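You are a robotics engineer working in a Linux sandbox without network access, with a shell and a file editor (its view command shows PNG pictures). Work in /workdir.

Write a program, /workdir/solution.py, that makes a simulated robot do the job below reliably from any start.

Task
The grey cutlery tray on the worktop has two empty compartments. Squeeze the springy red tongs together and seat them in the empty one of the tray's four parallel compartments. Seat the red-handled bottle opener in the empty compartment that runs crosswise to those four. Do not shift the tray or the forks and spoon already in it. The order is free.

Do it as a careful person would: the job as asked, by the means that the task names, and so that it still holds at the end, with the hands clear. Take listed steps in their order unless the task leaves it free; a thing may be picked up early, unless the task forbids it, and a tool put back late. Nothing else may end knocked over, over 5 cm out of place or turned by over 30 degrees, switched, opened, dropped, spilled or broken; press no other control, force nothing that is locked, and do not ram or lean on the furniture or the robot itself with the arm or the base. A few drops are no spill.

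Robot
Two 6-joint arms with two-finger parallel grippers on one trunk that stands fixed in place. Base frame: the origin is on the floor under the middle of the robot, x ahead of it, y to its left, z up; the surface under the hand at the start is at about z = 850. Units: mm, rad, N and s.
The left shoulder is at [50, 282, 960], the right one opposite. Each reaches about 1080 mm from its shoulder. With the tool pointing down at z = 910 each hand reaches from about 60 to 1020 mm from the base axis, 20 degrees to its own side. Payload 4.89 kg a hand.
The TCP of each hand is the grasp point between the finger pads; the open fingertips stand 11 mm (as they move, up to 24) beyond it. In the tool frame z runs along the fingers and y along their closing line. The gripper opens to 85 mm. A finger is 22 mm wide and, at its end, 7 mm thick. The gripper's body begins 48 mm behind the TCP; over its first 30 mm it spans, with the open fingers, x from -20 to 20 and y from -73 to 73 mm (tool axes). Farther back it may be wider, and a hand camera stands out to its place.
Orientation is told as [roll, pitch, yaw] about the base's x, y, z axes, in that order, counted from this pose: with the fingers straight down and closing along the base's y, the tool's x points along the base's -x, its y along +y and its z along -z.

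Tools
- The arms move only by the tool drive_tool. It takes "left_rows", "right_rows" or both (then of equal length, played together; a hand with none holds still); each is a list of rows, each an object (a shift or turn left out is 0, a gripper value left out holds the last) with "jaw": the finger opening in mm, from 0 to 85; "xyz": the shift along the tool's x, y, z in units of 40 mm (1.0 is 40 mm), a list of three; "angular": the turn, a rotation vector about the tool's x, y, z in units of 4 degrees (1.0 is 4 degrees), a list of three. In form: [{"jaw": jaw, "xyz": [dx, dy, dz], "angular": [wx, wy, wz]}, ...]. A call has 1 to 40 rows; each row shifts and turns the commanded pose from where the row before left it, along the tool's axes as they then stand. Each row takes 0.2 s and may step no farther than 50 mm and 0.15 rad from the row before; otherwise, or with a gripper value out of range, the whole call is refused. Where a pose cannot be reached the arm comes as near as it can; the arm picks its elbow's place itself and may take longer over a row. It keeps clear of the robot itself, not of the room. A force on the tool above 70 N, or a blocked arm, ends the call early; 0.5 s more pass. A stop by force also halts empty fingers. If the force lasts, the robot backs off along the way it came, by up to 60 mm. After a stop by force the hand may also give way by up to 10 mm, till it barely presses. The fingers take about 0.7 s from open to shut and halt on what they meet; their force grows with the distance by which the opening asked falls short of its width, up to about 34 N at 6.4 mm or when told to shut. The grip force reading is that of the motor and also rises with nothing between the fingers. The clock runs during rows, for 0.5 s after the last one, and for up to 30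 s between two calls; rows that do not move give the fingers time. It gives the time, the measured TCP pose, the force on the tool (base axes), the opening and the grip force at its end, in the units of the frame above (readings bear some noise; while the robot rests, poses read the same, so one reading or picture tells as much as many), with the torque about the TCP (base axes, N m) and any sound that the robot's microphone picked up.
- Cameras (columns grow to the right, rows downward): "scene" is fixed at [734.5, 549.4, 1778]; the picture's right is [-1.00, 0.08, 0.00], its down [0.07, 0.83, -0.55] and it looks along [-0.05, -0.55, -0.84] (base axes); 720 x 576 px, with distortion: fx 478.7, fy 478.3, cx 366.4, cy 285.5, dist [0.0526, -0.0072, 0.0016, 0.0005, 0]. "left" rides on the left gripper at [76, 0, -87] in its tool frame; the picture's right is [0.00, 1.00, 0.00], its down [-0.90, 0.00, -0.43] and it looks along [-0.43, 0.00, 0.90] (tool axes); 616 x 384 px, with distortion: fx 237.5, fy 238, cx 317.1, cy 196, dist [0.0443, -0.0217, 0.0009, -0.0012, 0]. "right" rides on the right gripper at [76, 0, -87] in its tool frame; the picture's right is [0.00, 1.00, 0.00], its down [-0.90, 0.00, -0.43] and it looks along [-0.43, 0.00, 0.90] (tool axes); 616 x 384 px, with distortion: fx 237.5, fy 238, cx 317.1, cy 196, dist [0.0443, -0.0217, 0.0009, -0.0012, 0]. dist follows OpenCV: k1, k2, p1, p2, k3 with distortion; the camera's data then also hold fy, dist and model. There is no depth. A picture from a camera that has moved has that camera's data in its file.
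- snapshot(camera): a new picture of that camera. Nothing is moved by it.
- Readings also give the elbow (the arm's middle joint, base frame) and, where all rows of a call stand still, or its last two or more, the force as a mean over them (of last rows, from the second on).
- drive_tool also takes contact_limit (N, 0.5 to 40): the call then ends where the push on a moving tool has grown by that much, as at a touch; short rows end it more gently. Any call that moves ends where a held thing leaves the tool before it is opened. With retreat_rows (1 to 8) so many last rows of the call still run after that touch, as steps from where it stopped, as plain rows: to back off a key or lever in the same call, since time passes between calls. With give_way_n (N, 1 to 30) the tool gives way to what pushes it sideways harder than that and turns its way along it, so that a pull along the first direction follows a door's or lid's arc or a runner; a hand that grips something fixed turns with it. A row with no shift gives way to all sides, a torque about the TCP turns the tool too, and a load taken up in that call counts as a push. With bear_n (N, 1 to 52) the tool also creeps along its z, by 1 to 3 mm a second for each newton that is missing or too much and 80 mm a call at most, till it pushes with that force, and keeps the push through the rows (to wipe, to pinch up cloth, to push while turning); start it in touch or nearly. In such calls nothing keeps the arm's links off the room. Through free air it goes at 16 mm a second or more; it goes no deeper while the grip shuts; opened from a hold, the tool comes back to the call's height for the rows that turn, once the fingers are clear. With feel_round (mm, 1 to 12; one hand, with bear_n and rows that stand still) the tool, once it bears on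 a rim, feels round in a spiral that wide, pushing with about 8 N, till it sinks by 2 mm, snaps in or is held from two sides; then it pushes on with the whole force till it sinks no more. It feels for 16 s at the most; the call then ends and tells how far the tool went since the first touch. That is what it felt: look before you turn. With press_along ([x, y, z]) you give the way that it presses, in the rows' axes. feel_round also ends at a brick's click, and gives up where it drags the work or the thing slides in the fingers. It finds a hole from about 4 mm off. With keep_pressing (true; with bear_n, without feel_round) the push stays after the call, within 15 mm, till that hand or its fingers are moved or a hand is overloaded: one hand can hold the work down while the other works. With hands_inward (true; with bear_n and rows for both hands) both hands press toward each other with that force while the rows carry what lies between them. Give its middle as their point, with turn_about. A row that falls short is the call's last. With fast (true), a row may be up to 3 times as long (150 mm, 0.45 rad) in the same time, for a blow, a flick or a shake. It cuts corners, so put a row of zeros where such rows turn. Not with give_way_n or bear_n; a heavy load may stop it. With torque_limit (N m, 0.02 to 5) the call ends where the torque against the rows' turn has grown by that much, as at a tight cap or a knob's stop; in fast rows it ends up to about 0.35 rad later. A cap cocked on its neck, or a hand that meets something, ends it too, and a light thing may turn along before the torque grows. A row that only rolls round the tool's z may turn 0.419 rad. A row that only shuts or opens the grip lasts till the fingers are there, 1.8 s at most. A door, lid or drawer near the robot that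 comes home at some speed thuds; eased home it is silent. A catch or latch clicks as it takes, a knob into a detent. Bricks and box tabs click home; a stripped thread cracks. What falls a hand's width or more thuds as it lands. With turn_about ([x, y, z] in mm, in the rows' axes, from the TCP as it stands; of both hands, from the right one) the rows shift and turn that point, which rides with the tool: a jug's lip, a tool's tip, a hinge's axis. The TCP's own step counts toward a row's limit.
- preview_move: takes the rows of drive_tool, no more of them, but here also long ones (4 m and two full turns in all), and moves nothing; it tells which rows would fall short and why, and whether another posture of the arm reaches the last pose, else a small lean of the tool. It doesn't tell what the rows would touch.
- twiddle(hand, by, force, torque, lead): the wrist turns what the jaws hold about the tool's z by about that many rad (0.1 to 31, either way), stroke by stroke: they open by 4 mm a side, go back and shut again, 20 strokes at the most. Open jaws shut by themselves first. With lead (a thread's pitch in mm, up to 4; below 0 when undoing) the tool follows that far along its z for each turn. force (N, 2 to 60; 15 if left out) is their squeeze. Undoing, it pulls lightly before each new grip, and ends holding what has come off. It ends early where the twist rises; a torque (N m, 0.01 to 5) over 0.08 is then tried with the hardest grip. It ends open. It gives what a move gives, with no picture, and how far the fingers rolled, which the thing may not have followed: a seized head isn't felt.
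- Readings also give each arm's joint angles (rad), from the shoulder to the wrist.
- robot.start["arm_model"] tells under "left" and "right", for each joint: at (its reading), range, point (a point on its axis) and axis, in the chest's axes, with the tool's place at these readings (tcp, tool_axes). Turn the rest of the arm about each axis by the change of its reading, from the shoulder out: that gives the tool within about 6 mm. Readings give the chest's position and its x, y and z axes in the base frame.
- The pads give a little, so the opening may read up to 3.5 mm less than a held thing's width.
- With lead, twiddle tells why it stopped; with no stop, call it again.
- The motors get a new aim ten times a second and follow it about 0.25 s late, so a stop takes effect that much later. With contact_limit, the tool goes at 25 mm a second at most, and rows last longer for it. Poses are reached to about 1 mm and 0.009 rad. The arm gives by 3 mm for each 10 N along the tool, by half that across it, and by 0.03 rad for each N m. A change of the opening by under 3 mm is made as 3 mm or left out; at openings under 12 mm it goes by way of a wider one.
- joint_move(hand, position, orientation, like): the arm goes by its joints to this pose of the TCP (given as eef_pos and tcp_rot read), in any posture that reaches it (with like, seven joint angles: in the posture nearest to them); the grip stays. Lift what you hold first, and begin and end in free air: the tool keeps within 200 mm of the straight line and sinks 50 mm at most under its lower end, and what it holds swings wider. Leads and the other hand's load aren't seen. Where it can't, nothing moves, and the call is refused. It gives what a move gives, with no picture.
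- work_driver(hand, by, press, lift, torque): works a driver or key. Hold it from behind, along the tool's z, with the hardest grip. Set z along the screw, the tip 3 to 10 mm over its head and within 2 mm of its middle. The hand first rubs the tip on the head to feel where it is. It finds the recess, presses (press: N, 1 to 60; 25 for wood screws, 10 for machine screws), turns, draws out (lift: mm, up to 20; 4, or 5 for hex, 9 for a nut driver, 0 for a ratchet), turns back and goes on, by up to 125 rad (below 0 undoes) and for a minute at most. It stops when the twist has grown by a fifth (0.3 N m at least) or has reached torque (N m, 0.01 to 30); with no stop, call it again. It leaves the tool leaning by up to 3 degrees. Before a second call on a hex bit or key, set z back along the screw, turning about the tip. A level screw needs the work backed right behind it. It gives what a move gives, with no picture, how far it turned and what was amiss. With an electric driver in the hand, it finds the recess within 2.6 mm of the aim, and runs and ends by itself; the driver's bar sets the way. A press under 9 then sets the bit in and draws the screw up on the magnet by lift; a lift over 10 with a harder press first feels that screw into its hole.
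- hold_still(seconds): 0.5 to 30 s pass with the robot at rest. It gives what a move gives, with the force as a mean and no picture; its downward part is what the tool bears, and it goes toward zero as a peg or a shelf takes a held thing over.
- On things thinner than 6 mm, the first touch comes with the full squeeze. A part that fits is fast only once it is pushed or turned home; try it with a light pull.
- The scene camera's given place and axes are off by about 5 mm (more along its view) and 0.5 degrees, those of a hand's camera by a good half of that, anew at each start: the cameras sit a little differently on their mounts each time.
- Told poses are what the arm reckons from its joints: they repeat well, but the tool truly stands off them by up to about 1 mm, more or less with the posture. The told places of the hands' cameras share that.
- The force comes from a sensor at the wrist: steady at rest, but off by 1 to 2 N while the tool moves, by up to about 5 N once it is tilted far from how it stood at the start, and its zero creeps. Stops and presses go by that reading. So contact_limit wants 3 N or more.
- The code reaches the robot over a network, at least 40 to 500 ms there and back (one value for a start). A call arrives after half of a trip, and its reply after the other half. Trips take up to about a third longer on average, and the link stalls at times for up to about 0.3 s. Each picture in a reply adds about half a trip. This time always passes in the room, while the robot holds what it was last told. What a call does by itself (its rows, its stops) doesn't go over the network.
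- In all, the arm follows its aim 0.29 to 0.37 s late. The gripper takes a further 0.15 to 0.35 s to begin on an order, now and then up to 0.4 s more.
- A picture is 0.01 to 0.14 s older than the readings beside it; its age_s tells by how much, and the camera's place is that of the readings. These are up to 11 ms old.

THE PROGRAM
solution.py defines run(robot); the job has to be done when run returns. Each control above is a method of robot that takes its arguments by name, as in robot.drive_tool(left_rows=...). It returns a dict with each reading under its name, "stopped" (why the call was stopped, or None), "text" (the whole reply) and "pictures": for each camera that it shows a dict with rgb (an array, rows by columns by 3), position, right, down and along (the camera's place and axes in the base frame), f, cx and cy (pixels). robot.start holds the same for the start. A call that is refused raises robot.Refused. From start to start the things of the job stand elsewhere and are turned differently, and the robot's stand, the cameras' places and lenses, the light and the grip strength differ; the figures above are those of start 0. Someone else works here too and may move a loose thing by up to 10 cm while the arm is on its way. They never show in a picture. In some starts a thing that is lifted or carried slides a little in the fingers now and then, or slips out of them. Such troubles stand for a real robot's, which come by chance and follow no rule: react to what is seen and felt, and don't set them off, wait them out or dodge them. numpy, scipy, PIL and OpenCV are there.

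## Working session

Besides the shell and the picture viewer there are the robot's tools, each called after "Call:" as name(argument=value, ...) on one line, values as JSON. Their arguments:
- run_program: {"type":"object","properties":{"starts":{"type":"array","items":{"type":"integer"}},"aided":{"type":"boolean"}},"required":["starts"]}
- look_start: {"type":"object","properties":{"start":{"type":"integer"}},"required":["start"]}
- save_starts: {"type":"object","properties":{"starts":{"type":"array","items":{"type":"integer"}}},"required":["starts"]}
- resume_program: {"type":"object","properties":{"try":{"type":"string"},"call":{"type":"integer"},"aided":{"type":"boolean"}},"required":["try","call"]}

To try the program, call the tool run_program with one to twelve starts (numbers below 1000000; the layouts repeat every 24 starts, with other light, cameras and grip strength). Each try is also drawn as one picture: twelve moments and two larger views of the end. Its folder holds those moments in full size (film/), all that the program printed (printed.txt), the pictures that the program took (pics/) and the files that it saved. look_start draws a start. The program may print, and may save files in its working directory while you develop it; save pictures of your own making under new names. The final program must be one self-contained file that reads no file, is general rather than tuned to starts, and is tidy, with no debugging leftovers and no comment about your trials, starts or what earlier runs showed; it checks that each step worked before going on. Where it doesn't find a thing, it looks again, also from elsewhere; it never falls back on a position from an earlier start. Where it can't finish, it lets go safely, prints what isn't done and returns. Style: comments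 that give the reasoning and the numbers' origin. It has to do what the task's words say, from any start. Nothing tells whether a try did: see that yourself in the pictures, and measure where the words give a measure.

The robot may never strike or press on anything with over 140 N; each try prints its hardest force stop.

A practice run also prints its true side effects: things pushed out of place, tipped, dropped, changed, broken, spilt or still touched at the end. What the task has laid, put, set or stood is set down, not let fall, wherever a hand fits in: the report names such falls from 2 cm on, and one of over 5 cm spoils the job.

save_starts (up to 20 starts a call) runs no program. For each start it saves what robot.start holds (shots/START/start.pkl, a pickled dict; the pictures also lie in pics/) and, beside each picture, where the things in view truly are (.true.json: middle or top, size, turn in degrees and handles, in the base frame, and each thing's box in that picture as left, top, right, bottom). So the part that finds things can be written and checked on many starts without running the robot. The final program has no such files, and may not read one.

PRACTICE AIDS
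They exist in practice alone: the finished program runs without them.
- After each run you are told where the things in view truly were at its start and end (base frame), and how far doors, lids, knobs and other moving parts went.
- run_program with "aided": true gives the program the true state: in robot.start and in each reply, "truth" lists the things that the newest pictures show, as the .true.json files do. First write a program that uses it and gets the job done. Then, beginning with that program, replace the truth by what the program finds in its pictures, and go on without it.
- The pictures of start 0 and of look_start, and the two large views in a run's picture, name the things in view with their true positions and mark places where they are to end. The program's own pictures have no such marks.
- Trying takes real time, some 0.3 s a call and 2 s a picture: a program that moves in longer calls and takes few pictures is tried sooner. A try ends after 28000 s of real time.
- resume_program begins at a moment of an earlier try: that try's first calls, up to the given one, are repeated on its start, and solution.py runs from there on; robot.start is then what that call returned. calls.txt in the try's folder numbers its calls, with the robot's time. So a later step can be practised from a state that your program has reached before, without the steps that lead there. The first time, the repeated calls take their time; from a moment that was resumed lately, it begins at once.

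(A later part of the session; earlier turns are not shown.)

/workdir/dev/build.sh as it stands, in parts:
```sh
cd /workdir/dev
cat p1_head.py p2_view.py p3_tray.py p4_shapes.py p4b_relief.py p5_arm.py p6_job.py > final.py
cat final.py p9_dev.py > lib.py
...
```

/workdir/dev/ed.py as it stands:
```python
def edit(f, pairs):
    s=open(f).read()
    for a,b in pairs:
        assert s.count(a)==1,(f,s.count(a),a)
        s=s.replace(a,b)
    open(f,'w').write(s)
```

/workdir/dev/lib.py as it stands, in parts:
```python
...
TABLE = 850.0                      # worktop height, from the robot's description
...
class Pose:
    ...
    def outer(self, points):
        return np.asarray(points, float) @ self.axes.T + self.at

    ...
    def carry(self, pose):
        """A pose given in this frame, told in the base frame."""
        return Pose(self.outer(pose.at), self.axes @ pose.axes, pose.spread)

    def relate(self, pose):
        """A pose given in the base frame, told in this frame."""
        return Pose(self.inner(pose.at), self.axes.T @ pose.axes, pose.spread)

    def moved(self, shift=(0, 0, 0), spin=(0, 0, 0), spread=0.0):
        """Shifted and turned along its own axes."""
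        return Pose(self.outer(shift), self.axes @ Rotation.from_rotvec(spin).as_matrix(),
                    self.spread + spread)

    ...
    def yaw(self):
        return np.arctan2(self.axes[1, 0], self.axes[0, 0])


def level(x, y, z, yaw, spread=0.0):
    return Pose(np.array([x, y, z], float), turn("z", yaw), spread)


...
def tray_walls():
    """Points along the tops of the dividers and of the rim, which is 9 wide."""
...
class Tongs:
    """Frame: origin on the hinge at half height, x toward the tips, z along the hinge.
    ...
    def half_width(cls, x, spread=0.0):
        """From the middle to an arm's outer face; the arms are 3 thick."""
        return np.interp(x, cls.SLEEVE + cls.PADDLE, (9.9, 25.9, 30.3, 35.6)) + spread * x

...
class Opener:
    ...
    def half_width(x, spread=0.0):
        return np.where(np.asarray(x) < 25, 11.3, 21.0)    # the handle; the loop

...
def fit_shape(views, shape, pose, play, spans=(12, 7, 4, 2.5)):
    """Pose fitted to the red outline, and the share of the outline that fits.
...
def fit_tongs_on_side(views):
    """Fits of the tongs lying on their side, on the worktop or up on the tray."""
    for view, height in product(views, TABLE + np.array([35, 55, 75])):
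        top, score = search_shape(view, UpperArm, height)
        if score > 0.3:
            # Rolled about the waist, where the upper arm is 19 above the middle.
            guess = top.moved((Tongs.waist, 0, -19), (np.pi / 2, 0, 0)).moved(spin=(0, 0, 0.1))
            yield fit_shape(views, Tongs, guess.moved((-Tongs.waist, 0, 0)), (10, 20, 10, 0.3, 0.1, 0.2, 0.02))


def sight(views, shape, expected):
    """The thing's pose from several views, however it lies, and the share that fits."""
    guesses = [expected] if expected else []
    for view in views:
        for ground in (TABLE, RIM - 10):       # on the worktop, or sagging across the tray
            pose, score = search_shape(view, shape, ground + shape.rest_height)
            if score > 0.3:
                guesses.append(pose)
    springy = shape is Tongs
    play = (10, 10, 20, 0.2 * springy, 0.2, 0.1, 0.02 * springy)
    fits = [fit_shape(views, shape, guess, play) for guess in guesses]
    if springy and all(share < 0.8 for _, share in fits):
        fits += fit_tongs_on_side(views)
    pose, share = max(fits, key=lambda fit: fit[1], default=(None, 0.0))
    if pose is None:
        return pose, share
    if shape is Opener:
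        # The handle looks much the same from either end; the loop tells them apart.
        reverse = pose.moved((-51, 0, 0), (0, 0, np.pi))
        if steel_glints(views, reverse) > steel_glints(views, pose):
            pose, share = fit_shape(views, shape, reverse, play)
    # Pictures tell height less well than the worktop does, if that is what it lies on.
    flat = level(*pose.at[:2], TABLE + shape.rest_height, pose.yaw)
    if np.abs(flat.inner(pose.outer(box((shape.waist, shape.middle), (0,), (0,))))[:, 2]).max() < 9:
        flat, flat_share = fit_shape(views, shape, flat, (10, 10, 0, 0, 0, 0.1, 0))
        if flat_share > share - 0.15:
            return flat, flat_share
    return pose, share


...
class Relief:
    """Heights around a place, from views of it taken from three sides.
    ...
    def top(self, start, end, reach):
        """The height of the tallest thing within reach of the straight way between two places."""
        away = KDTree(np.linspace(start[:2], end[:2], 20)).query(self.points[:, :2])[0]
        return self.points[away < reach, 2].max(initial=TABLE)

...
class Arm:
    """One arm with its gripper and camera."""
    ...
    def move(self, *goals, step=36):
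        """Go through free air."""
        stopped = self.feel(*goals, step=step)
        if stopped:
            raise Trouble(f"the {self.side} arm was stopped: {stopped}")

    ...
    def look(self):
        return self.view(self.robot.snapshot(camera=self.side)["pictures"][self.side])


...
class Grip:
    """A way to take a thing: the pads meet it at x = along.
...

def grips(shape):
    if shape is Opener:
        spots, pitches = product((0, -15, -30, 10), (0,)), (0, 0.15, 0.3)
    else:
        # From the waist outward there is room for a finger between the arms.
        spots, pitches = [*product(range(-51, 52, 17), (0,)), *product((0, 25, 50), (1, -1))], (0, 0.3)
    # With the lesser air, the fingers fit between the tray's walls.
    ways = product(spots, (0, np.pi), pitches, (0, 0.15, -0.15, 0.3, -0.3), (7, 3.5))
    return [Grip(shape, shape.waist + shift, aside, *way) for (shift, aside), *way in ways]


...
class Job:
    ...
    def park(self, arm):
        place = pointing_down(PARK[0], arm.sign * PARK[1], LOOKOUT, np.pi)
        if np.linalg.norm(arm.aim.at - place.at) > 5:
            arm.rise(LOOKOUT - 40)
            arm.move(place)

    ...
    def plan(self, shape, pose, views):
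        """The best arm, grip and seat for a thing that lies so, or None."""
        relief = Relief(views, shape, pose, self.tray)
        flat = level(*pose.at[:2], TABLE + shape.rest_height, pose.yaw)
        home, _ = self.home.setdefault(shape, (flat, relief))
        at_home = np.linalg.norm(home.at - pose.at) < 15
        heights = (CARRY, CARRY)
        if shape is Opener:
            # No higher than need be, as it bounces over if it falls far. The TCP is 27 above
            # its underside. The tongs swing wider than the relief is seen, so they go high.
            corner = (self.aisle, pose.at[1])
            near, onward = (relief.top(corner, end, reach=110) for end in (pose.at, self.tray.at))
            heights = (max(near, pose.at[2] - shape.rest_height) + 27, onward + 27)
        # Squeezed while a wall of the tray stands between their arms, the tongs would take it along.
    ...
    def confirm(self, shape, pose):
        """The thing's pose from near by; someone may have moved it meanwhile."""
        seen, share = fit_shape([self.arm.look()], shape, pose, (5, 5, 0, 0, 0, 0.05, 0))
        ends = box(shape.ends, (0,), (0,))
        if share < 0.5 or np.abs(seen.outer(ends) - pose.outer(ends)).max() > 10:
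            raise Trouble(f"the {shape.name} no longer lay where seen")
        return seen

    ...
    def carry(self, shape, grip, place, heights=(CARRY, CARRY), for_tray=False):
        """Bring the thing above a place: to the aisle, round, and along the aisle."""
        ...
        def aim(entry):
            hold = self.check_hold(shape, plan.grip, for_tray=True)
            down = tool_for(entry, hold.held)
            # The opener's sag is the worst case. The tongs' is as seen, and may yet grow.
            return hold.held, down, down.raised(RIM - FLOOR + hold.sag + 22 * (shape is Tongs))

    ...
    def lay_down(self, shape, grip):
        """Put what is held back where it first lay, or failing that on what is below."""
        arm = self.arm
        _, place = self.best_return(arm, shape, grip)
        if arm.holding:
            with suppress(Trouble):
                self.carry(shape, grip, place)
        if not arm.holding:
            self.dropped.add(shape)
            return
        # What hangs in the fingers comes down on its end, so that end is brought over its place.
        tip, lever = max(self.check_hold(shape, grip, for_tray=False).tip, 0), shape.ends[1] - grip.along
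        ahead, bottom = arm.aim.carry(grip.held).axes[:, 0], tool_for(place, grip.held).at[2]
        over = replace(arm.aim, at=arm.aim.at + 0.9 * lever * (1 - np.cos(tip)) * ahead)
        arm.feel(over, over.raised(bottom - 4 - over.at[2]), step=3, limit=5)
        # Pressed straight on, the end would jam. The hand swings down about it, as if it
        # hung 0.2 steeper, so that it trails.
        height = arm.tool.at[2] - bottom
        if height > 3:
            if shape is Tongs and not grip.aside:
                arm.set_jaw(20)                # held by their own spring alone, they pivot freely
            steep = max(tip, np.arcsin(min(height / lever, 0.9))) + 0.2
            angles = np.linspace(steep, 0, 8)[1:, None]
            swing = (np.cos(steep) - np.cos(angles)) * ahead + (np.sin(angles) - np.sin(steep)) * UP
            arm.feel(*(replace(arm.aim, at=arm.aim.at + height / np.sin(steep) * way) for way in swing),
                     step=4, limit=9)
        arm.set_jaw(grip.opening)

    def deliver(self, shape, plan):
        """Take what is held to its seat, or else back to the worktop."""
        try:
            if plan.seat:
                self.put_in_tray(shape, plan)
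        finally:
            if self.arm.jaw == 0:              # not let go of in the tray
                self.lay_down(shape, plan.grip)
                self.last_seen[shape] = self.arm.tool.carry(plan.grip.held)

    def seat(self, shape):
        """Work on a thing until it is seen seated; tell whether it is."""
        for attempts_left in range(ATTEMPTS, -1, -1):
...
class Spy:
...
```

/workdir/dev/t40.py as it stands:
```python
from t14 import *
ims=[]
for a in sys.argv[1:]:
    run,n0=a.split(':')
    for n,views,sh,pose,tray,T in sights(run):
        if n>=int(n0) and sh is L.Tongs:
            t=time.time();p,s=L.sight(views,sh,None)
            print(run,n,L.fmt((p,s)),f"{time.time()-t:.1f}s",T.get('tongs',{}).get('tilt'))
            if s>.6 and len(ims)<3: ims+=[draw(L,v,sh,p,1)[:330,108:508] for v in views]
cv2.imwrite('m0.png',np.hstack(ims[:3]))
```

View /workdir/dev/m0.png

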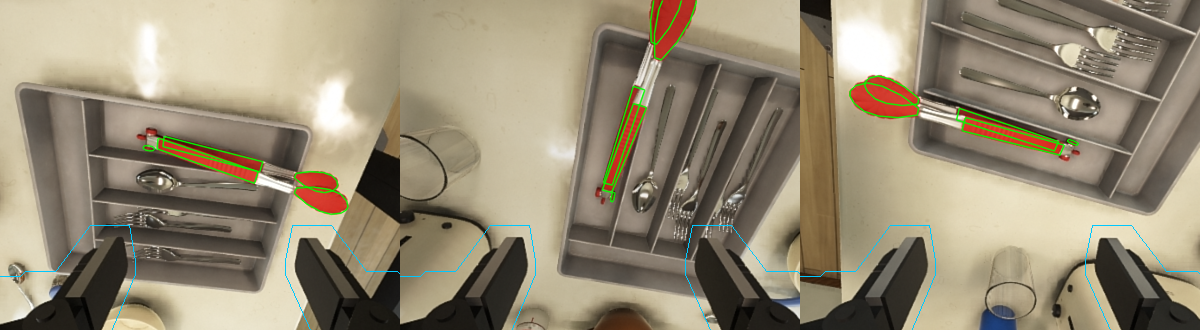

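```bash
cd /workdir/dev; python3 - <<'E'
from ed import edit
edit('p4_shapes.py',[
("""            guess = top.moved((Tongs.waist, 0, -19), (np.pi / 2, 0, 0)).moved(spin=(0, 0, 0.1))
            yield fit_shape(views, Tongs, guess.moved((-Tongs.waist, 0, 0)), (10, 20, 10, 0.3, 0.1, 0.2, 0.02))
""","""            guess = top.moved((Tongs.waist, 0, -19), (np.pi / 2, 0, 0)).moved(spin=(0, 0, 0.1))
            yield fit_shape(views, Tongs, guess.moved((-Tongs.waist, 0, 0)), (10, 20, 10, 0.3, 0.1, 0.2, 0))
"""),
("""            # Rolled about the waist, where the upper arm is 19 above the middle.
""","""            # At the waist the upper arm is 19 above the middle, which rises by 0.1 rad.
"""),
])
edit('p6_job.py',[
('''def grips(shape):
''','''class EdgeGrip(Grip):
    """For tongs that lie on their side: the one-arm grip, swung round onto that arm's edges."""

    def __init__(self, along, aside, camera_side, pitch, air):
        super().__init__(Tongs, along, aside, camera_side, pitch, 0, air)
        axis = level(along, aside * (Tongs.half_width(along) - 1.5), 0, 0.113 * aside)
        # The sleeve is 14 wide. The fingers go 6 deeper, as its height is not seen well.
        self.width, self.opening = 14.0, self.opening + 11
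        upright = axis.relate(self.tool.moved((0, 0, 6)))
        # Laid down with the hand leaning by 0.7 rad, well past their balance, they settle flat.
        self.tool, laying = (axis.moved(spin=(-aside * angle, 0, 0)).carry(upright) for angle in (np.pi / 2, 0.7))
        self.held = laying.relate(level(0, 0, 0, 0))


def grips(shape):
'''),
("""    return [Grip(shape, shape.waist + shift, aside, *way) for (shift, aside), *way in ways]
""","""    found = [Grip(shape, shape.waist + shift, aside, *way) for (shift, aside), *way in ways]
    if shape is Tongs:
        ways = product((0, 25, 50), (1, -1), (0, np.pi), pitches, (7, 3.5))
        found += [EdgeGrip(shape.waist + shift, *way) for shift, *way in ways]
    return found
"""),
("""        relief = Relief(views, shape, pose, self.tray)
        flat = level(*pose.at[:2], TABLE + shape.rest_height, pose.yaw)
""","""        flat = level(*pose.at[:2], TABLE + shape.rest_height, pose.yaw)
        relief = Relief(views, shape, flat, self.tray)
"""),
("at_home = np.linalg.norm(home.at - pose.at) < 15","at_home = np.linalg.norm(home.at - pose.at) < 15 and not pose.on_side"),
("""        seen, share = fit_shape([self.arm.look()], shape, pose, (5, 5, 0, 0, 0, 0.05, 0))
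""","""        level_play = (5, 0, 5, 0, 0.05, 0, 0) if pose.on_side else (5, 5, 0, 0, 0, 0.05, 0)
        seen, share = fit_shape([self.arm.look()], shape, pose, level_play)
"""),
("        if height > 3:\n","        if height > 3 and not isinstance(grip, EdgeGrip):\n"),
("""                self.last_seen[shape] = self.arm.tool.carry(plan.grip.held)
""","""                self.last_seen[shape] = self.arm.tool.carry(plan.grip.held)
                # Out along the fingers, or leaning ones would lift it again.
                self.arm.move(self.arm.aim.moved((0, 0, -40)), step=5)
"""),
])
edit('p1_head.py',[
("""        return np.arctan2(self.axes[1, 0], self.axes[0, 0])
""","""        return np.arctan2(self.axes[1, 0], self.axes[0, 0])

    @property
    def on_side(self):
        return abs(self.axes[2, 1]) > abs(self.axes[2, 2])
"""),
])
E
sh build.sh; awk 'length>110' final.py; python3 t40.py 023_start15:30 | head -4; grep -E "survey|plan|sight" ../runs/023_start15/notes.txt | head -4 | cut -c1-130;  grep -E "survey|plan|sight" ../runs/049_start174/notes.txt | head -4 | cut -c1-110
cat > r10.py <<'E'

def run(robot):
    robot = Spy(robot)
    job = object.__new__(Job)
    job.arms = [Arm(robot, s) for s in ("right", "left")]
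    arm = job.arm = job.arms[0]
    job.tray, job.aisle = level(*SET[0][:2], 0, np.radians(SET[0][2])), 579
    relief = object.__new__(Relief); relief.points = job.tray.outer(tray_walls())
    home = level(*SET[1][:2], 865, np.radians(SET[1][2]))
    job.lane, job.surveyed, job.home, job.failed, job.most_tip = 3, set(), {Tongs: (home, relief)}, [], 0.26
    job.last_seen, job.dropped, job.first_views = {Tongs: level(*SET[2][:2], 865, np.radians(SET[2][2]))}, set(), []
    print(job.seat(Tongs))
    job.park(arm)
E
(cat lib.py; echo "SET=((709,-68,-90.8),(593.8,-306.9,-154.4),(740,-160,175))"; cat r10.py) > ../solution.py
```

```text
        self.tool, laying = (axis.moved(spin=(-aside * angle, 0, 0)).carry(upright) for angle in (np.pi / 2, 0.7))
023_start15 32 [762.8 -184.2 859.8][90.8 -6.3 178.0] 0.72 6.9s 90
023_start15 38 [763.3 -183.0 856.7][90.8 -6.4 178.2] 0.85 7.4s 90
023_start15 44 [762.7 -184.7 865.5][94.6 -6.6 178.0] 0.71 6.7s 90
023_start15 50 [759.8 -184.8 858.8][-60.2 -17.5 177.0]s-0.133 0.76 6.6s 90
8 t19 survey right [710.9 -20.5] -90.14 3 575.90 [0.5 1.1 1.5] [-0.029 -0.078 -0.025]
14 t33 sight ton [600.1 -188.6 865.0][0.0 0.0 -98.8] 0.99 T[594.0, -315.0, 865.0] -99.0 0
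14 t33 plan right 98.00 [92.7 0.0 17.3][180.0 -17.2 0.0] 54 room 28.75 [102.0 93.0 869.0][0.0 0.0 -90.0]s-0.033
32 t87 sight ton [1019.7 -214.7 919.9][-30.0 27.6 -2.7]s-0.046 0.30 T[634.0, -179.0, 858.0] 178.0 90
8 t20 survey right [710.3 -70.7] -90.21 3 580.28 [-0.8 -0.7 2.1] [0.123 0.057 0.028]
14 t34 sight ton [637.7 -284.3 865.0][0.0 0.0 -154.1] 0.99 
14 t34 plan right 98.00 0 [92.7 0.0 17.3][180.0 -17.2 0.0] 54 lift 1020.00 1020.00 room 32.33 [102.0 93.0 869.
28 t76 sight ton [655.3 -218.2 865.0][0.0 0.0 -144.4] 0.99 
```

Call:
resume_program(try="049_start174", call=97, aided=true)

```text
start 174: the program ran to its end; ended at 750 s after 154 calls; force stops 0; side effects: none; picture: runs/050_start174/film.png
truly, at the start (base frame, mm): tongs middle [530.0, -352.0, 865.0], turned -154.0 degrees; cutlery tray top [677.0, -172.0, 854.0], turned -90.0 degrees; bottle opener middle [573.0, 358.0, 862.0], turned -88.0 degrees; cutlery tray top [848.0, -70.0, 854.0], turned -90.0 degrees; cereal bowl middle [760.0, 220.0, 884.0], turned -90.0 degrees; sponge middle [730.0, 380.0, 866.0]; fork middle [665.0, 46.0, 865.0], turned 0.0 degrees; dish brush middle [885.0, 240.0, 870.0], turned -87.0 degrees; fork middle [687.0, 18.0, 865.0], turned 0.0 degrees; tumbler middle [715.0, -390.0, 896.0], turned -90.0 degrees; fork middle [695.0, -22.0, 865.0], turned 0.0 degrees; sink plug middle [860.0, 430.0, 863.0], turned -90.0 degrees; spoon middle [665.0, -103.0, 863.0], turned 2.0 degrees; fork middle [659.0, -50.0, 865.0], turned 0.0 degrees; cutlery tray middle [710.0, -70.0, 875.0], turned -90.0 degrees; toaster cancel button middle [825.0, -390.0, 888.0], slid to -0.0 (shut 0.0, open 2.0)
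truly, at the end (base frame, mm): tongs middle [613.0, -151.0, 890.0], turned 176.0 degrees; cutlery tray top [673.0, -169.0, 854.0], turned -91.0 degrees; bottle opener middle [573.0, 358.0, 862.0], turned -88.0 degrees; cutlery tray top [846.0, -70.0, 854.0], turned -91.0 degrees; tumbler middle [715.0, -390.0, 896.0], turned -90.0 degrees; mug middle [725.0, -560.0, 897.0], turned -110.0 degrees; sponge middle [730.0, 380.0, 866.0]; slice of bread middle [709.0, 610.0, 863.0]; side plate middle [710.0, 610.0, 860.0], turned -90.0 degrees; toaster browning dial middle [821.0, -450.0, 888.0], turned to 100.0 degrees (shut 0.0, open 250.0); toaster cancel button middle [825.0, -390.0, 888.0], slid to -0.0 (shut 0.0, open 2.0); mug middle [730.0, -740.0, 897.0], turned -75.0 degrees; cereal bowl middle [760.0, 220.0, 884.0], turned -90.0 degrees
truly, parts that move: toaster cancel button slides from 0 (shut) to 2 (open) mm: -0 at the start, -0 to -0 on the way, -0 at the end; toaster browning dial turns from 0 (shut) to 250 (open) degrees: 100 at the start, 100 to 100 on the way, 100 at the end; toaster lever slides from 0 (shut) to 76 (open) mm: -0 at the start, -0 to -0 on the way, -0 at the end
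Looking again: the tongs no longer lay where seen.
Looking again: the tongs no longer lay where seen.
Looking again: the tongs no longer lay where seen.
Looking again: the tongs no longer lay where seen.
Looking again: the tongs no longer lay where seen.
Looking again: the tongs no longer lay where seen.
Looking again: the tongs no longer lay where seen.
Looking again: the tongs no longer lay where seen.
Looking again: the tongs no longer lay where seen.
Looking again: the tongs no longer lay where seen.
False
```

```bash
cd /workdir/dev; ls; cat ../runs/050_start174/notes.txt | tail -40; wc -l final.py; diff dev_bak8/final.py final.py 2>/dev/null | head; diff /workdir/dev_bak8/final.py final.py
```

```text
base.py
brief.py
build.sh
calls.py
calls2.py
cam.py
common.py
corr3.npy
ed.py
final.py
lib.py
lib2.py
list.py
m0.png
m1.png
m2.png
mont.py
mount3.npy
notes.txt
old_p4.py
old_p5.py
old_p6.py
old_p9.py
p1_head.py
p2_view.py
p3_tray.py
p4_shapes.py
p4b_relief.py
p5_arm.py
p6_job.py
p9_dev.py
r1.py
r10.py
r2.py
r3.py
r4.py
r5.py
r6.py
r7.py
r8.py
r9.py
summ.py
t1.py
t10.py
t11.py
t12.py
t13.py
t14.py
t15.py
t16.py
t17.py
t18.py
t19.py
t2.py
t20.py
t21.py
t22.py
t3.py
t30.py
t31.py
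t32.py
t33.py
t4.py
t40.py
t5.py
t6.py
t7.py
t8.py
t9.py
tile.py
x1.py
x2.py
x3.py
71 t496 confirm [-0.8 0.0] 0.00
73 t503 TROUBLE confirm the tongs no longer lay where seen
73 t503 jaw 28 28.40 0.00 [1.5 -0.1 0.8]
82 t526 sight ton [738.6 -160.9 863.3][91.1 -18.7 175.4]s0.002 0.86 T[613.0, -151.0, 890.0] 176.0 89
82 t526 tray 3 True 0.95 1119.60 [708.5 -68.2] -91.11 708.00 -68.00 875.00
82 t526 plan right 148.00 1 [150.2 35.0 0.0][-90.0 0.0 169.3] 28 lift 1020.00 1020.00 room 20.43 None
83 t534 jaw 28 27.60 0.00 [0.7 -1.2 0.3]
85 t539 confirm [0.7 -0.0] -0.00
87 t546 TROUBLE confirm the tongs no longer lay where seen
87 t546 jaw 28 27.60 0.00 [1.4 -0.4 0.9]
96 t568 sight ton [738.8 -161.0 863.7][91.1 -18.7 175.4]s0.002 0.86 T[613.0, -151.0, 890.0] 176.0 89
96 t568 tray 3 True 0.95 1120.10 [708.7 -68.3] -91.11 708.00 -68.00 875.00
96 t568 plan right 123.00 1 [121.6 32.3 -0.0][90.0 0.0 6.5] 28 lift 1020.00 1020.00 room 8.42 None
97 t576 jaw 28 27.60 0.00 [0.2 -0.7 0.1]
99 t580 confirm [0.139 0.000] 0.00
101 t588 TROUBLE confirm the tongs no longer lay where seen
101 t588 jaw 28 27.60 0.10 [1.3 -0.1 0.9]
110 t610 sight ton [738.5 -160.9 863.3][91.1 -18.8 175.4]s0.003 0.87 T[613.0, -151.0, 890.0] 176.0 89
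110 t610 tray 3 True 0.95 1120.70 [708.6 -68.1] -91.13 708.00 -68.00 875.00
110 t610 plan right 98.00 1 [96.6 29.5 -0.0][90.0 0.0 6.5] 21 lift 1020.00 1020.00 room 1.42 None
111 t618 jaw 21 21.20 0.10 [1.3 -0.2 0.2]
113 t623 confirm [0.6 -0.0] -0.00
115 t631 TROUBLE confirm the tongs no longer lay where seen
115 t631 jaw 21 21.20 0.10 [2.3 0.9 1.6]
124 t653 sight ton [738.7 -161.0 863.5][91.1 -18.7 175.4]s0.002 0.86 T[613.0, -151.0, 890.0] 176.0 89
124 t653 tray 3 True 0.95 1119.70 [708.6 -68.2] -91.10 708.00 -68.00 875.00
124 t653 plan right 148.00 1 [150.2 35.0 0.0][-90.0 0.0 169.3] 28 lift 1020.00 1020.00 room 20.51 None
125 t661 jaw 28 28.40 0.10 [1.6 -1.0 0.4]
127 t665 confirm [0.8 0.0] 0.00
129 t672 TROUBLE confirm the tongs no longer lay where seen
129 t672 jaw 28 28.40 0.00 [1.0 -0.1 0.4]
138 t694 sight ton [738.6 -160.9 863.3][91.1 -18.7 175.5]s0.002 0.86 T[613.0, -151.0, 890.0] 176.0 89
138 t694 tray 3 True 0.95 1119.50 [708.6 -68.3] -91.10 708.00 -68.00 875.00
138 t694 plan right 123.00 1 [125.2 32.2 0.0][-90.0 0.0 169.3] 28 lift 1020.00 1020.00 room 11.12 None
139 t702 jaw 28 28.40 0.00 [1.3 -0.6 0.5]
142 t712 confirm [0.6 -0.0] 0.00
144 t720 TROUBLE confirm the tongs no longer lay where seen
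144 t720 jaw 28 28.40 0.10 [1.6 -0.3 0.4]
153 t741 sight ton [738.7 -160.8 863.7][91.1 -18.7 175.4]s0.002 0.86 T[613.0, -151.0, 890.0] 176.0 89
153 t741 tray 3 True 0.95 1120.20 [708.5 -68.1] -91.11 708.00 -68.00 875.00
1324 final.py
86a87,90
>     @property
>     def on_side(self):
>         return abs(self.axes[2, 1]) > abs(self.axes[2, 2])
> 
433a438,447
> class UpperArm:
>     """What shows from above of tongs that lie on their side, one arm over the other."""
>     anchors = ((90, 0), (235, 0))
> 
>     @staticmethod
>     def template(spread):
>         red, steel = np.r_[22:158:7, 212:256:5], np.r_[172:200:4, 270, 276]
>         return box(red, (-3, 3), (0,)), np.vstack([box(red, (-24, 24), (0,)), box(steel, (-3, 3), (0,))])
> 
> 
553a568,577
> def fit_tongs_on_side(views):
>     """Fits of the tongs lying on their side, on the worktop or up on the tray."""
>     for view, height in product(views, TABLE + np.array([35, 55, 75])):
>         top, score = search_shape(view, UpperArm, height)
>         if score > 0.3:
>             # At the waist the upper arm is 19 above the middle, which rises by 0.1 rad.
>             guess = top.moved((Tongs.waist, 0, -19), (np.pi / 2, 0, 0)).moved(spin=(0, 0, 0.1))
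>             yield fit_shape(views, Tongs, guess.moved((-Tongs.waist, 0, 0)), (10, 20, 10, 0.3, 0.1, 0.2, 0))
> 
> 
562,563d585
<     if not guesses:
<         return None, 0.0
566c588,593
<     pose, share = max((fit_shape(views, shape, guess, play) for guess in guesses), key=lambda fit: fit[1])
---
>     fits = [fit_shape(views, shape, guess, play) for guess in guesses]
>     if springy and all(share < 0.8 for _, share in fits):
>         fits += fit_tongs_on_side(views)
>     pose, share = max(fits, key=lambda fit: fit[1], default=(None, 0.0))
>     if pose is None:
>         return pose, share
849a877,890
> class EdgeGrip(Grip):
>     """For tongs that lie on their side: the one-arm grip, swung round onto that arm's edges."""
> 
>     def __init__(self, along, aside, camera_side, pitch, air):
>         super().__init__(Tongs, along, aside, camera_side, pitch, 0, air)
>         axis = level(along, aside * (Tongs.half_width(along) - 1.5), 0, 0.113 * aside)
>         # The sleeve is 14 wide. The fingers go 6 deeper, as its height is not seen well.
>         self.width, self.opening = 14.0, self.opening + 11
>         upright = axis.relate(self.tool.moved((0, 0, 6)))
>         # Laid down with the hand leaning by 0.7 rad, well past their balance, they settle flat.
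>         self.tool, laying = (axis.moved(spin=(-aside * angle, 0, 0)).carry(upright) for angle in (np.pi / 2, 0.7))
>         self.held = laying.relate(level(0, 0, 0, 0))
> 
> 
858c899,903
<     return [Grip(shape, shape.waist + shift, aside, *way) for (shift, aside), *way in ways]
---
>     found = [Grip(shape, shape.waist + shift, aside, *way) for (shift, aside), *way in ways]
>     if shape is Tongs:
>         ways = product((0, 25, 50), (1, -1), (0, np.pi), pitches, (7, 3.5))
>         found += [EdgeGrip(shape.waist + shift, *way) for shift, *way in ways]
>     return found
1055d1099
<         relief = Relief(views, shape, pose, self.tray)
1056a1101
>         relief = Relief(views, shape, flat, self.tray)
1058c1103
<         at_home = np.linalg.norm(home.at - pose.at) < 15
---
>         at_home = np.linalg.norm(home.at - pose.at) < 15 and not pose.on_side
1096c1141,1142
<         seen, share = fit_shape([self.arm.look()], shape, pose, (5, 5, 0, 0, 0, 0.05, 0))
---
>         level_play = (5, 0, 5, 0, 0.05, 0, 0) if pose.on_side else (5, 5, 0, 0, 0, 0.05, 0)
>         seen, share = fit_shape([self.arm.look()], shape, pose, level_play)
1221c1267
<         if height > 3:
---
>         if height > 3 and not isinstance(grip, EdgeGrip):
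1239a1286,1287
>                 # Out along the fingers, or leaning ones would lift it again.
>                 self.arm.move(self.arm.aim.moved((0, 0, -40)), step=5)
```

```bash
cd /workdir/dev; head -30 ../runs/050_start174/notes.txt; ls ../runs/050_start174/pics | head -60; sed -n 455,610p final.py
```

```text
7 t300 survey right [708.2 -68.1] -91.10 3 578.15 [-0.0 -0.4 2.0] [0.077 0.159 0.055]
13 t314 sight ton [738.7 -160.8 863.5][91.2 -18.9 175.4] 0.85 T[613.0, -151.0, 890.0] 176.0 89
13 t314 tray 3 True 0.95 1119.70 [708.5 -68.2] -91.14 708.00 -68.00 875.00
13 t314 plan right 123.00 1 [121.6 32.3 -0.0][90.0 0.0 6.5] 28 lift 1020.00 1020.00 room 8.31 None
14 t326 jaw 28 27.60 0.10 [0.7 -0.6 1.2]
16 t331 TROUBLE confirm the tongs no longer lay where seen
16 t331 jaw 28 27.60 0.00 [1.0 0.0 2.1]
25 t351 sight ton [738.6 -160.8 863.5][91.1 -18.8 175.4]s0.001 0.85 T[613.0, -151.0, 890.0] 176.0 89
25 t351 tray 3 True 0.95 1120.10 [708.5 -68.2] -91.12 708.00 -68.00 875.00
25 t351 plan right 148.00 1 [150.2 35.0 0.0][-90.0 0.0 169.3] 28 lift 1020.00 1020.00 room 20.66 None
26 t359 jaw 28 28.00 0.00 [0.5 -0.3 0.9]
28 t363 confirm [0.5 -0.0] -0.00
30 t371 TROUBLE confirm the tongs no longer lay where seen
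30 t371 jaw 28 27.60 0.10 [1.1 -0.6 1.8]
39 t392 sight ton [738.8 -160.8 863.6][91.0 -18.7 175.4]s0.002 0.85 T[613.0, -151.0, 890.0] 176.0 89
39 t392 tray 3 True 0.95 1119.10 [708.7 -68.1] -91.11 708.00 -68.00 875.00
39 t392 plan right 123.00 1 [125.2 32.2 0.0][-90.0 0.0 169.3] 28 lift 1020.00 1020.00 room 11.34 None
40 t400 jaw 28 27.60 0.10 [0.4 -0.5 1.4]
43 t411 confirm [0.7 0.0] -0.00
45 t418 TROUBLE confirm the tongs no longer lay where seen
45 t418 jaw 28 27.60 0.10 [1.4 -0.6 1.2]
54 t440 sight ton [738.5 -160.9 863.0][91.1 -18.7 175.4]s0.002 0.86 T[613.0, -151.0, 890.0] 176.0 89
54 t440 tray 3 True 0.95 1120.30 [708.6 -68.2] -91.12 708.00 -68.00 875.00
54 t440 plan right 98.00 1 [96.6 29.5 -0.0][90.0 0.0 6.5] 21 lift 1020.00 1020.00 room 1.34 None
55 t448 jaw 21 21.20 0.00 [0.5 -0.6 0.7]
57 t453 confirm [0.8 0.0] -0.00
59 t460 TROUBLE confirm the tongs no longer lay where seen
59 t460 jaw 21 21.20 0.10 [1.1 0.6 1.4]
68 t482 sight ton [738.7 -161.0 863.2][91.1 -18.7 175.4]s0.002 0.87 T[613.0, -151.0, 890.0] 176.0 89
68 t482 tray 3 True 0.95 1119.80 [708.7 -68.2] -91.11 708.00 -68.00 875.00
131_right.json
131_right.png
133_right.json
133_right.png
135_right.json
135_right.png
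138_right.json
138_right.png
140_right.json
140_right.png
142_right.json
142_right.png
146_right.json
146_right.png
151_right.json
151_right.png
154_right.json
154_right.png
156_right.json
156_right.png
159_right.json
159_right.png
162_right.json
162_right.png
167_right.json
167_right.png
169_right.json
169_right.png
172_right.json
172_right.png
176_right.json
176_right.png
179_right.json
179_right.png
184_right.json
184_right.png
186_right.json
186_right.png
188_right.json
188_right.png
192_right.json
192_right.png
194_right.json
194_right.png
200_right.json
200_right.png
202_right.json
202_right.png
204_right.json
204_right.png
207_right.json
207_right.png
210_right.json
210_right.png
215_right.json
215_right.png
217_right.json
217_right.png
219_right.json
219_right.png
    held_spread = seated_spread = 0.0
    anchors = ((-25, 0), (-50, 0))
    HANDLE = ((-70, 5.0), (-61, 9.8), (-38, 11.3), (19, 7.7))

    @staticmethod
    def half_width(x, spread=0.0):
        return np.where(np.asarray(x) < 25, 11.3, 21.0)    # the handle; the loop

    @classmethod
    def parts(cls, spread):
        return [rings(cls.HANDLE)]

    @staticmethod
    def template(spread):
        along = np.arange(-62, 16, 6)
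        return box(along, (-5.5, 0, 5.5), (0,)), np.vstack([
            box(along, (-18, 18), (0,)), box((-84, -78, 27, 33), (-8, -4, 0, 4, 8), (0,))])


def search_shape(view, shape, height):
    """The level pose at this height whose template best covers red, and that score."""
    cell, reach = 2.0, 300                     # every template is shorter than reach
    corner = np.array([200.0, -950.0]) - reach
    xs, ys = np.arange(0, 900 + 2 * reach, cell), np.arange(0, 1900 + 2 * reach, cell)
    frame = level(*corner, height, 0)
    # Closing fills the white glints on the red; what isn't seen counts as half red.
    red = cv2.morphologyEx(view.red, cv2.MORPH_CLOSE, np.ones((3, 3), np.uint8)) * view.clear
    red, clear = (view.from_above(image, frame, xs, ys) for image in (red, view.clear))
    border = int(reach / cell)
    seeds = np.argwhere(red[border:-border, border:-border] > 0.5) + border
    if len(seeds) < 20:
        return None, 0.0
    seeds = seeds[::len(seeds) // 600 + 1]
    thick = cv2.dilate(red, np.ones((2, 2), np.uint8)) + 0.3 * (1 - clear)
    on, off = shape.template(0.0)
    best = (0.0, None)
    for yaw in np.radians(np.arange(0, 360, 2)):
        for anchor in shape.anchors:
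            def cover(image, points):
                steps = np.round((points - (*anchor, 0)) @ turn("z", yaw).T / cell).astype(int)
                return image[seeds[:, :1] + steps[:, 0], seeds[:, 1:] + steps[:, 1]].mean(axis=1)
            score = cover(thick, on) - 1.5 * cover(red, off)
            if score.max() > best[0]:
                place = level(*(corner + cell * seeds[score.argmax()]), height, yaw)
                best = (score.max(), place.moved((-anchor[0], -anchor[1], 0)))
    return best[1], best[0]


def match_outline(view, shape, pose, span):
    """Like match_tray, for the outline of the red parts. Points are told as a part's
    two corners and a share, so that they follow the tongs' spread."""
    parts = shape.parts(pose.spread)
    shown = [view.project(pose.outer(part)).astype(np.float32) for part in parts]
    hulls = [cv2.convexHull(pixels, returnPoints=False)[:, 0] for pixels in shown]
    rows, first = [], 0
    for index, (pixels, hull) in enumerate(zip(shown, hulls)):
        others = [shown[k][hulls[k]] for k in range(len(parts)) if k != index]
        for i, j in zip(hull, np.roll(hull, -1)):
            edge = pixels[j] - pixels[i]
            length = np.linalg.norm(edge)
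            count = int(min(length, 600) / 3 + 0.7)
            for share in (np.arange(count) + 0.5) / max(count, 1):
                at = pixels[i] + share * edge
                if all(cv2.pointPolygonTest(o, (float(at[0]), float(at[1])), True) < -2 for o in others):
                    rows.append((first + i, first + j, share, *at, edge[1] / length, -edge[0] / length))
        first += len(pixels)
    rows = np.array(rows).reshape(-1, 7)
    rows = rows[view.sees(rows[:, 3:5])]
    if not len(rows):
        return rows, 0
    steps, redness, seen = profiles(view, view.redness, rows[:, 3:5], rows[:, 5:], span + 3)
    offset, height = best_peaks(steps, -2 * gaussian_filter1d(redness, 1.2, axis=1, order=1), seen, span)
    rows[:, 3:5] += offset[:, None] * rows[:, 5:]
    return rows[height > max(0.25 * np.percentile(height, 75), 2.0)], len(rows)


def fit_shape(views, shape, pose, play, spans=(12, 7, 4, 2.5)):
    """Pose fitted to the red outline, and the share of the outline that fits.

    Play tells how far the first guess may be off along and about its x, y, z and
    in spread; where it is 0, that value is known.
    """
    play = np.array(play, float)
    guess, x = pose, np.zeros(8)               # the eighth is the blur's widening, in px

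    def posed(x):
        return guess.moved(x[:3] * play[:3], x[3:6] * play[3:6], x[6] * play[6])

    for span in spans:
        matches = [match_outline(view, shape, posed(x), span) for view in views]
        if sum(len(rows) for rows, _ in matches) < 15:
            return pose, 0.0

        def misses(x):
            trial = posed(x)
            corners = trial.outer(np.vstack(shape.parts(trial.spread)))
            result = []
            for view, (rows, _) in zip(views, matches):
                a, b = (view.project(corners[rows[:, k].astype(int)]) for k in (0, 1))
                result.append(((a + rows[:, 2:3] * (b - a) - rows[:, 3:5]) * rows[:, 5:]).sum(axis=1))
            return np.concatenate(result) + 0.4 * x[7]

        x = least_squares(lambda x: np.r_[misses(x), x], x, loss="soft_l1", f_scale=0.7, max_nfev=25).x
    return posed(x), (np.abs(misses(x)) < 1.5).sum() / max(sum(n for _, n in matches), 30)


def steel_glints(views, pose):
    """Fine contrast all over the place where the opener's loop would lie."""
    loop = pose.outer(box(np.arange(30, 70, 2), np.arange(-20, 21, 2), (0,)))
    details = [view.sample(view.detail * view.clear, view.project(loop)) for view in views]
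    return np.median(np.abs(details), axis=1).mean()


def fit_tongs_on_side(views):
    """Fits of the tongs lying on their side, on the worktop or up on the tray."""
    for view, height in product(views, TABLE + np.array([35, 55, 75])):
        top, score = search_shape(view, UpperArm, height)
        if score > 0.3:
            # At the waist the upper arm is 19 above the middle, which rises by 0.1 rad.
            guess = top.moved((Tongs.waist, 0, -19), (np.pi / 2, 0, 0)).moved(spin=(0, 0, 0.1))
            yield fit_shape(views, Tongs, guess.moved((-Tongs.waist, 0, 0)), (10, 20, 10, 0.3, 0.1, 0.2, 0))


def sight(views, shape, expected):
    """The thing's pose from several views, however it lies, and the share that fits."""
    guesses = [expected] if expected else []
    for view in views:
        for ground in (TABLE, RIM - 10):       # on the worktop, or sagging across the tray
            pose, score = search_shape(view, shape, ground + shape.rest_height)
            if score > 0.3:
                guesses.append(pose)
    springy = shape is Tongs
    play = (10, 10, 20, 0.2 * springy, 0.2, 0.1, 0.02 * springy)
    fits = [fit_shape(views, shape, guess, play) for guess in guesses]
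    if springy and all(share < 0.8 for _, share in fits):
        fits += fit_tongs_on_side(views)
    pose, share = max(fits, key=lambda fit: fit[1], default=(None, 0.0))
    if pose is None:
        return pose, share
    if shape is Opener:
        # The handle looks much the same from either end; the loop tells them apart.
        reverse = pose.moved((-51, 0, 0), (0, 0, np.pi))
        if steel_glints(views, reverse) > steel_glints(views, pose):
            pose, share = fit_shape(views, shape, reverse, play)
    # Pictures tell height less well than the worktop does, if that is what it lies on.
    flat = level(*pose.at[:2], TABLE + shape.rest_height, pose.yaw)
    if np.abs(flat.inner(pose.outer(box((shape.waist, shape.middle), (0,), (0,))))[:, 2]).max() < 9:
        flat, flat_share = fit_shape(views, shape, flat, (10, 10, 0, 0, 0, 0.1, 0))
        if flat_share > share - 0.15:
            return flat, flat_share
    return pose, share


def fit_held_tongs(view, taken, along):
    """How far tongs taken at x = along have slid and tipped, and the share that fits.
```

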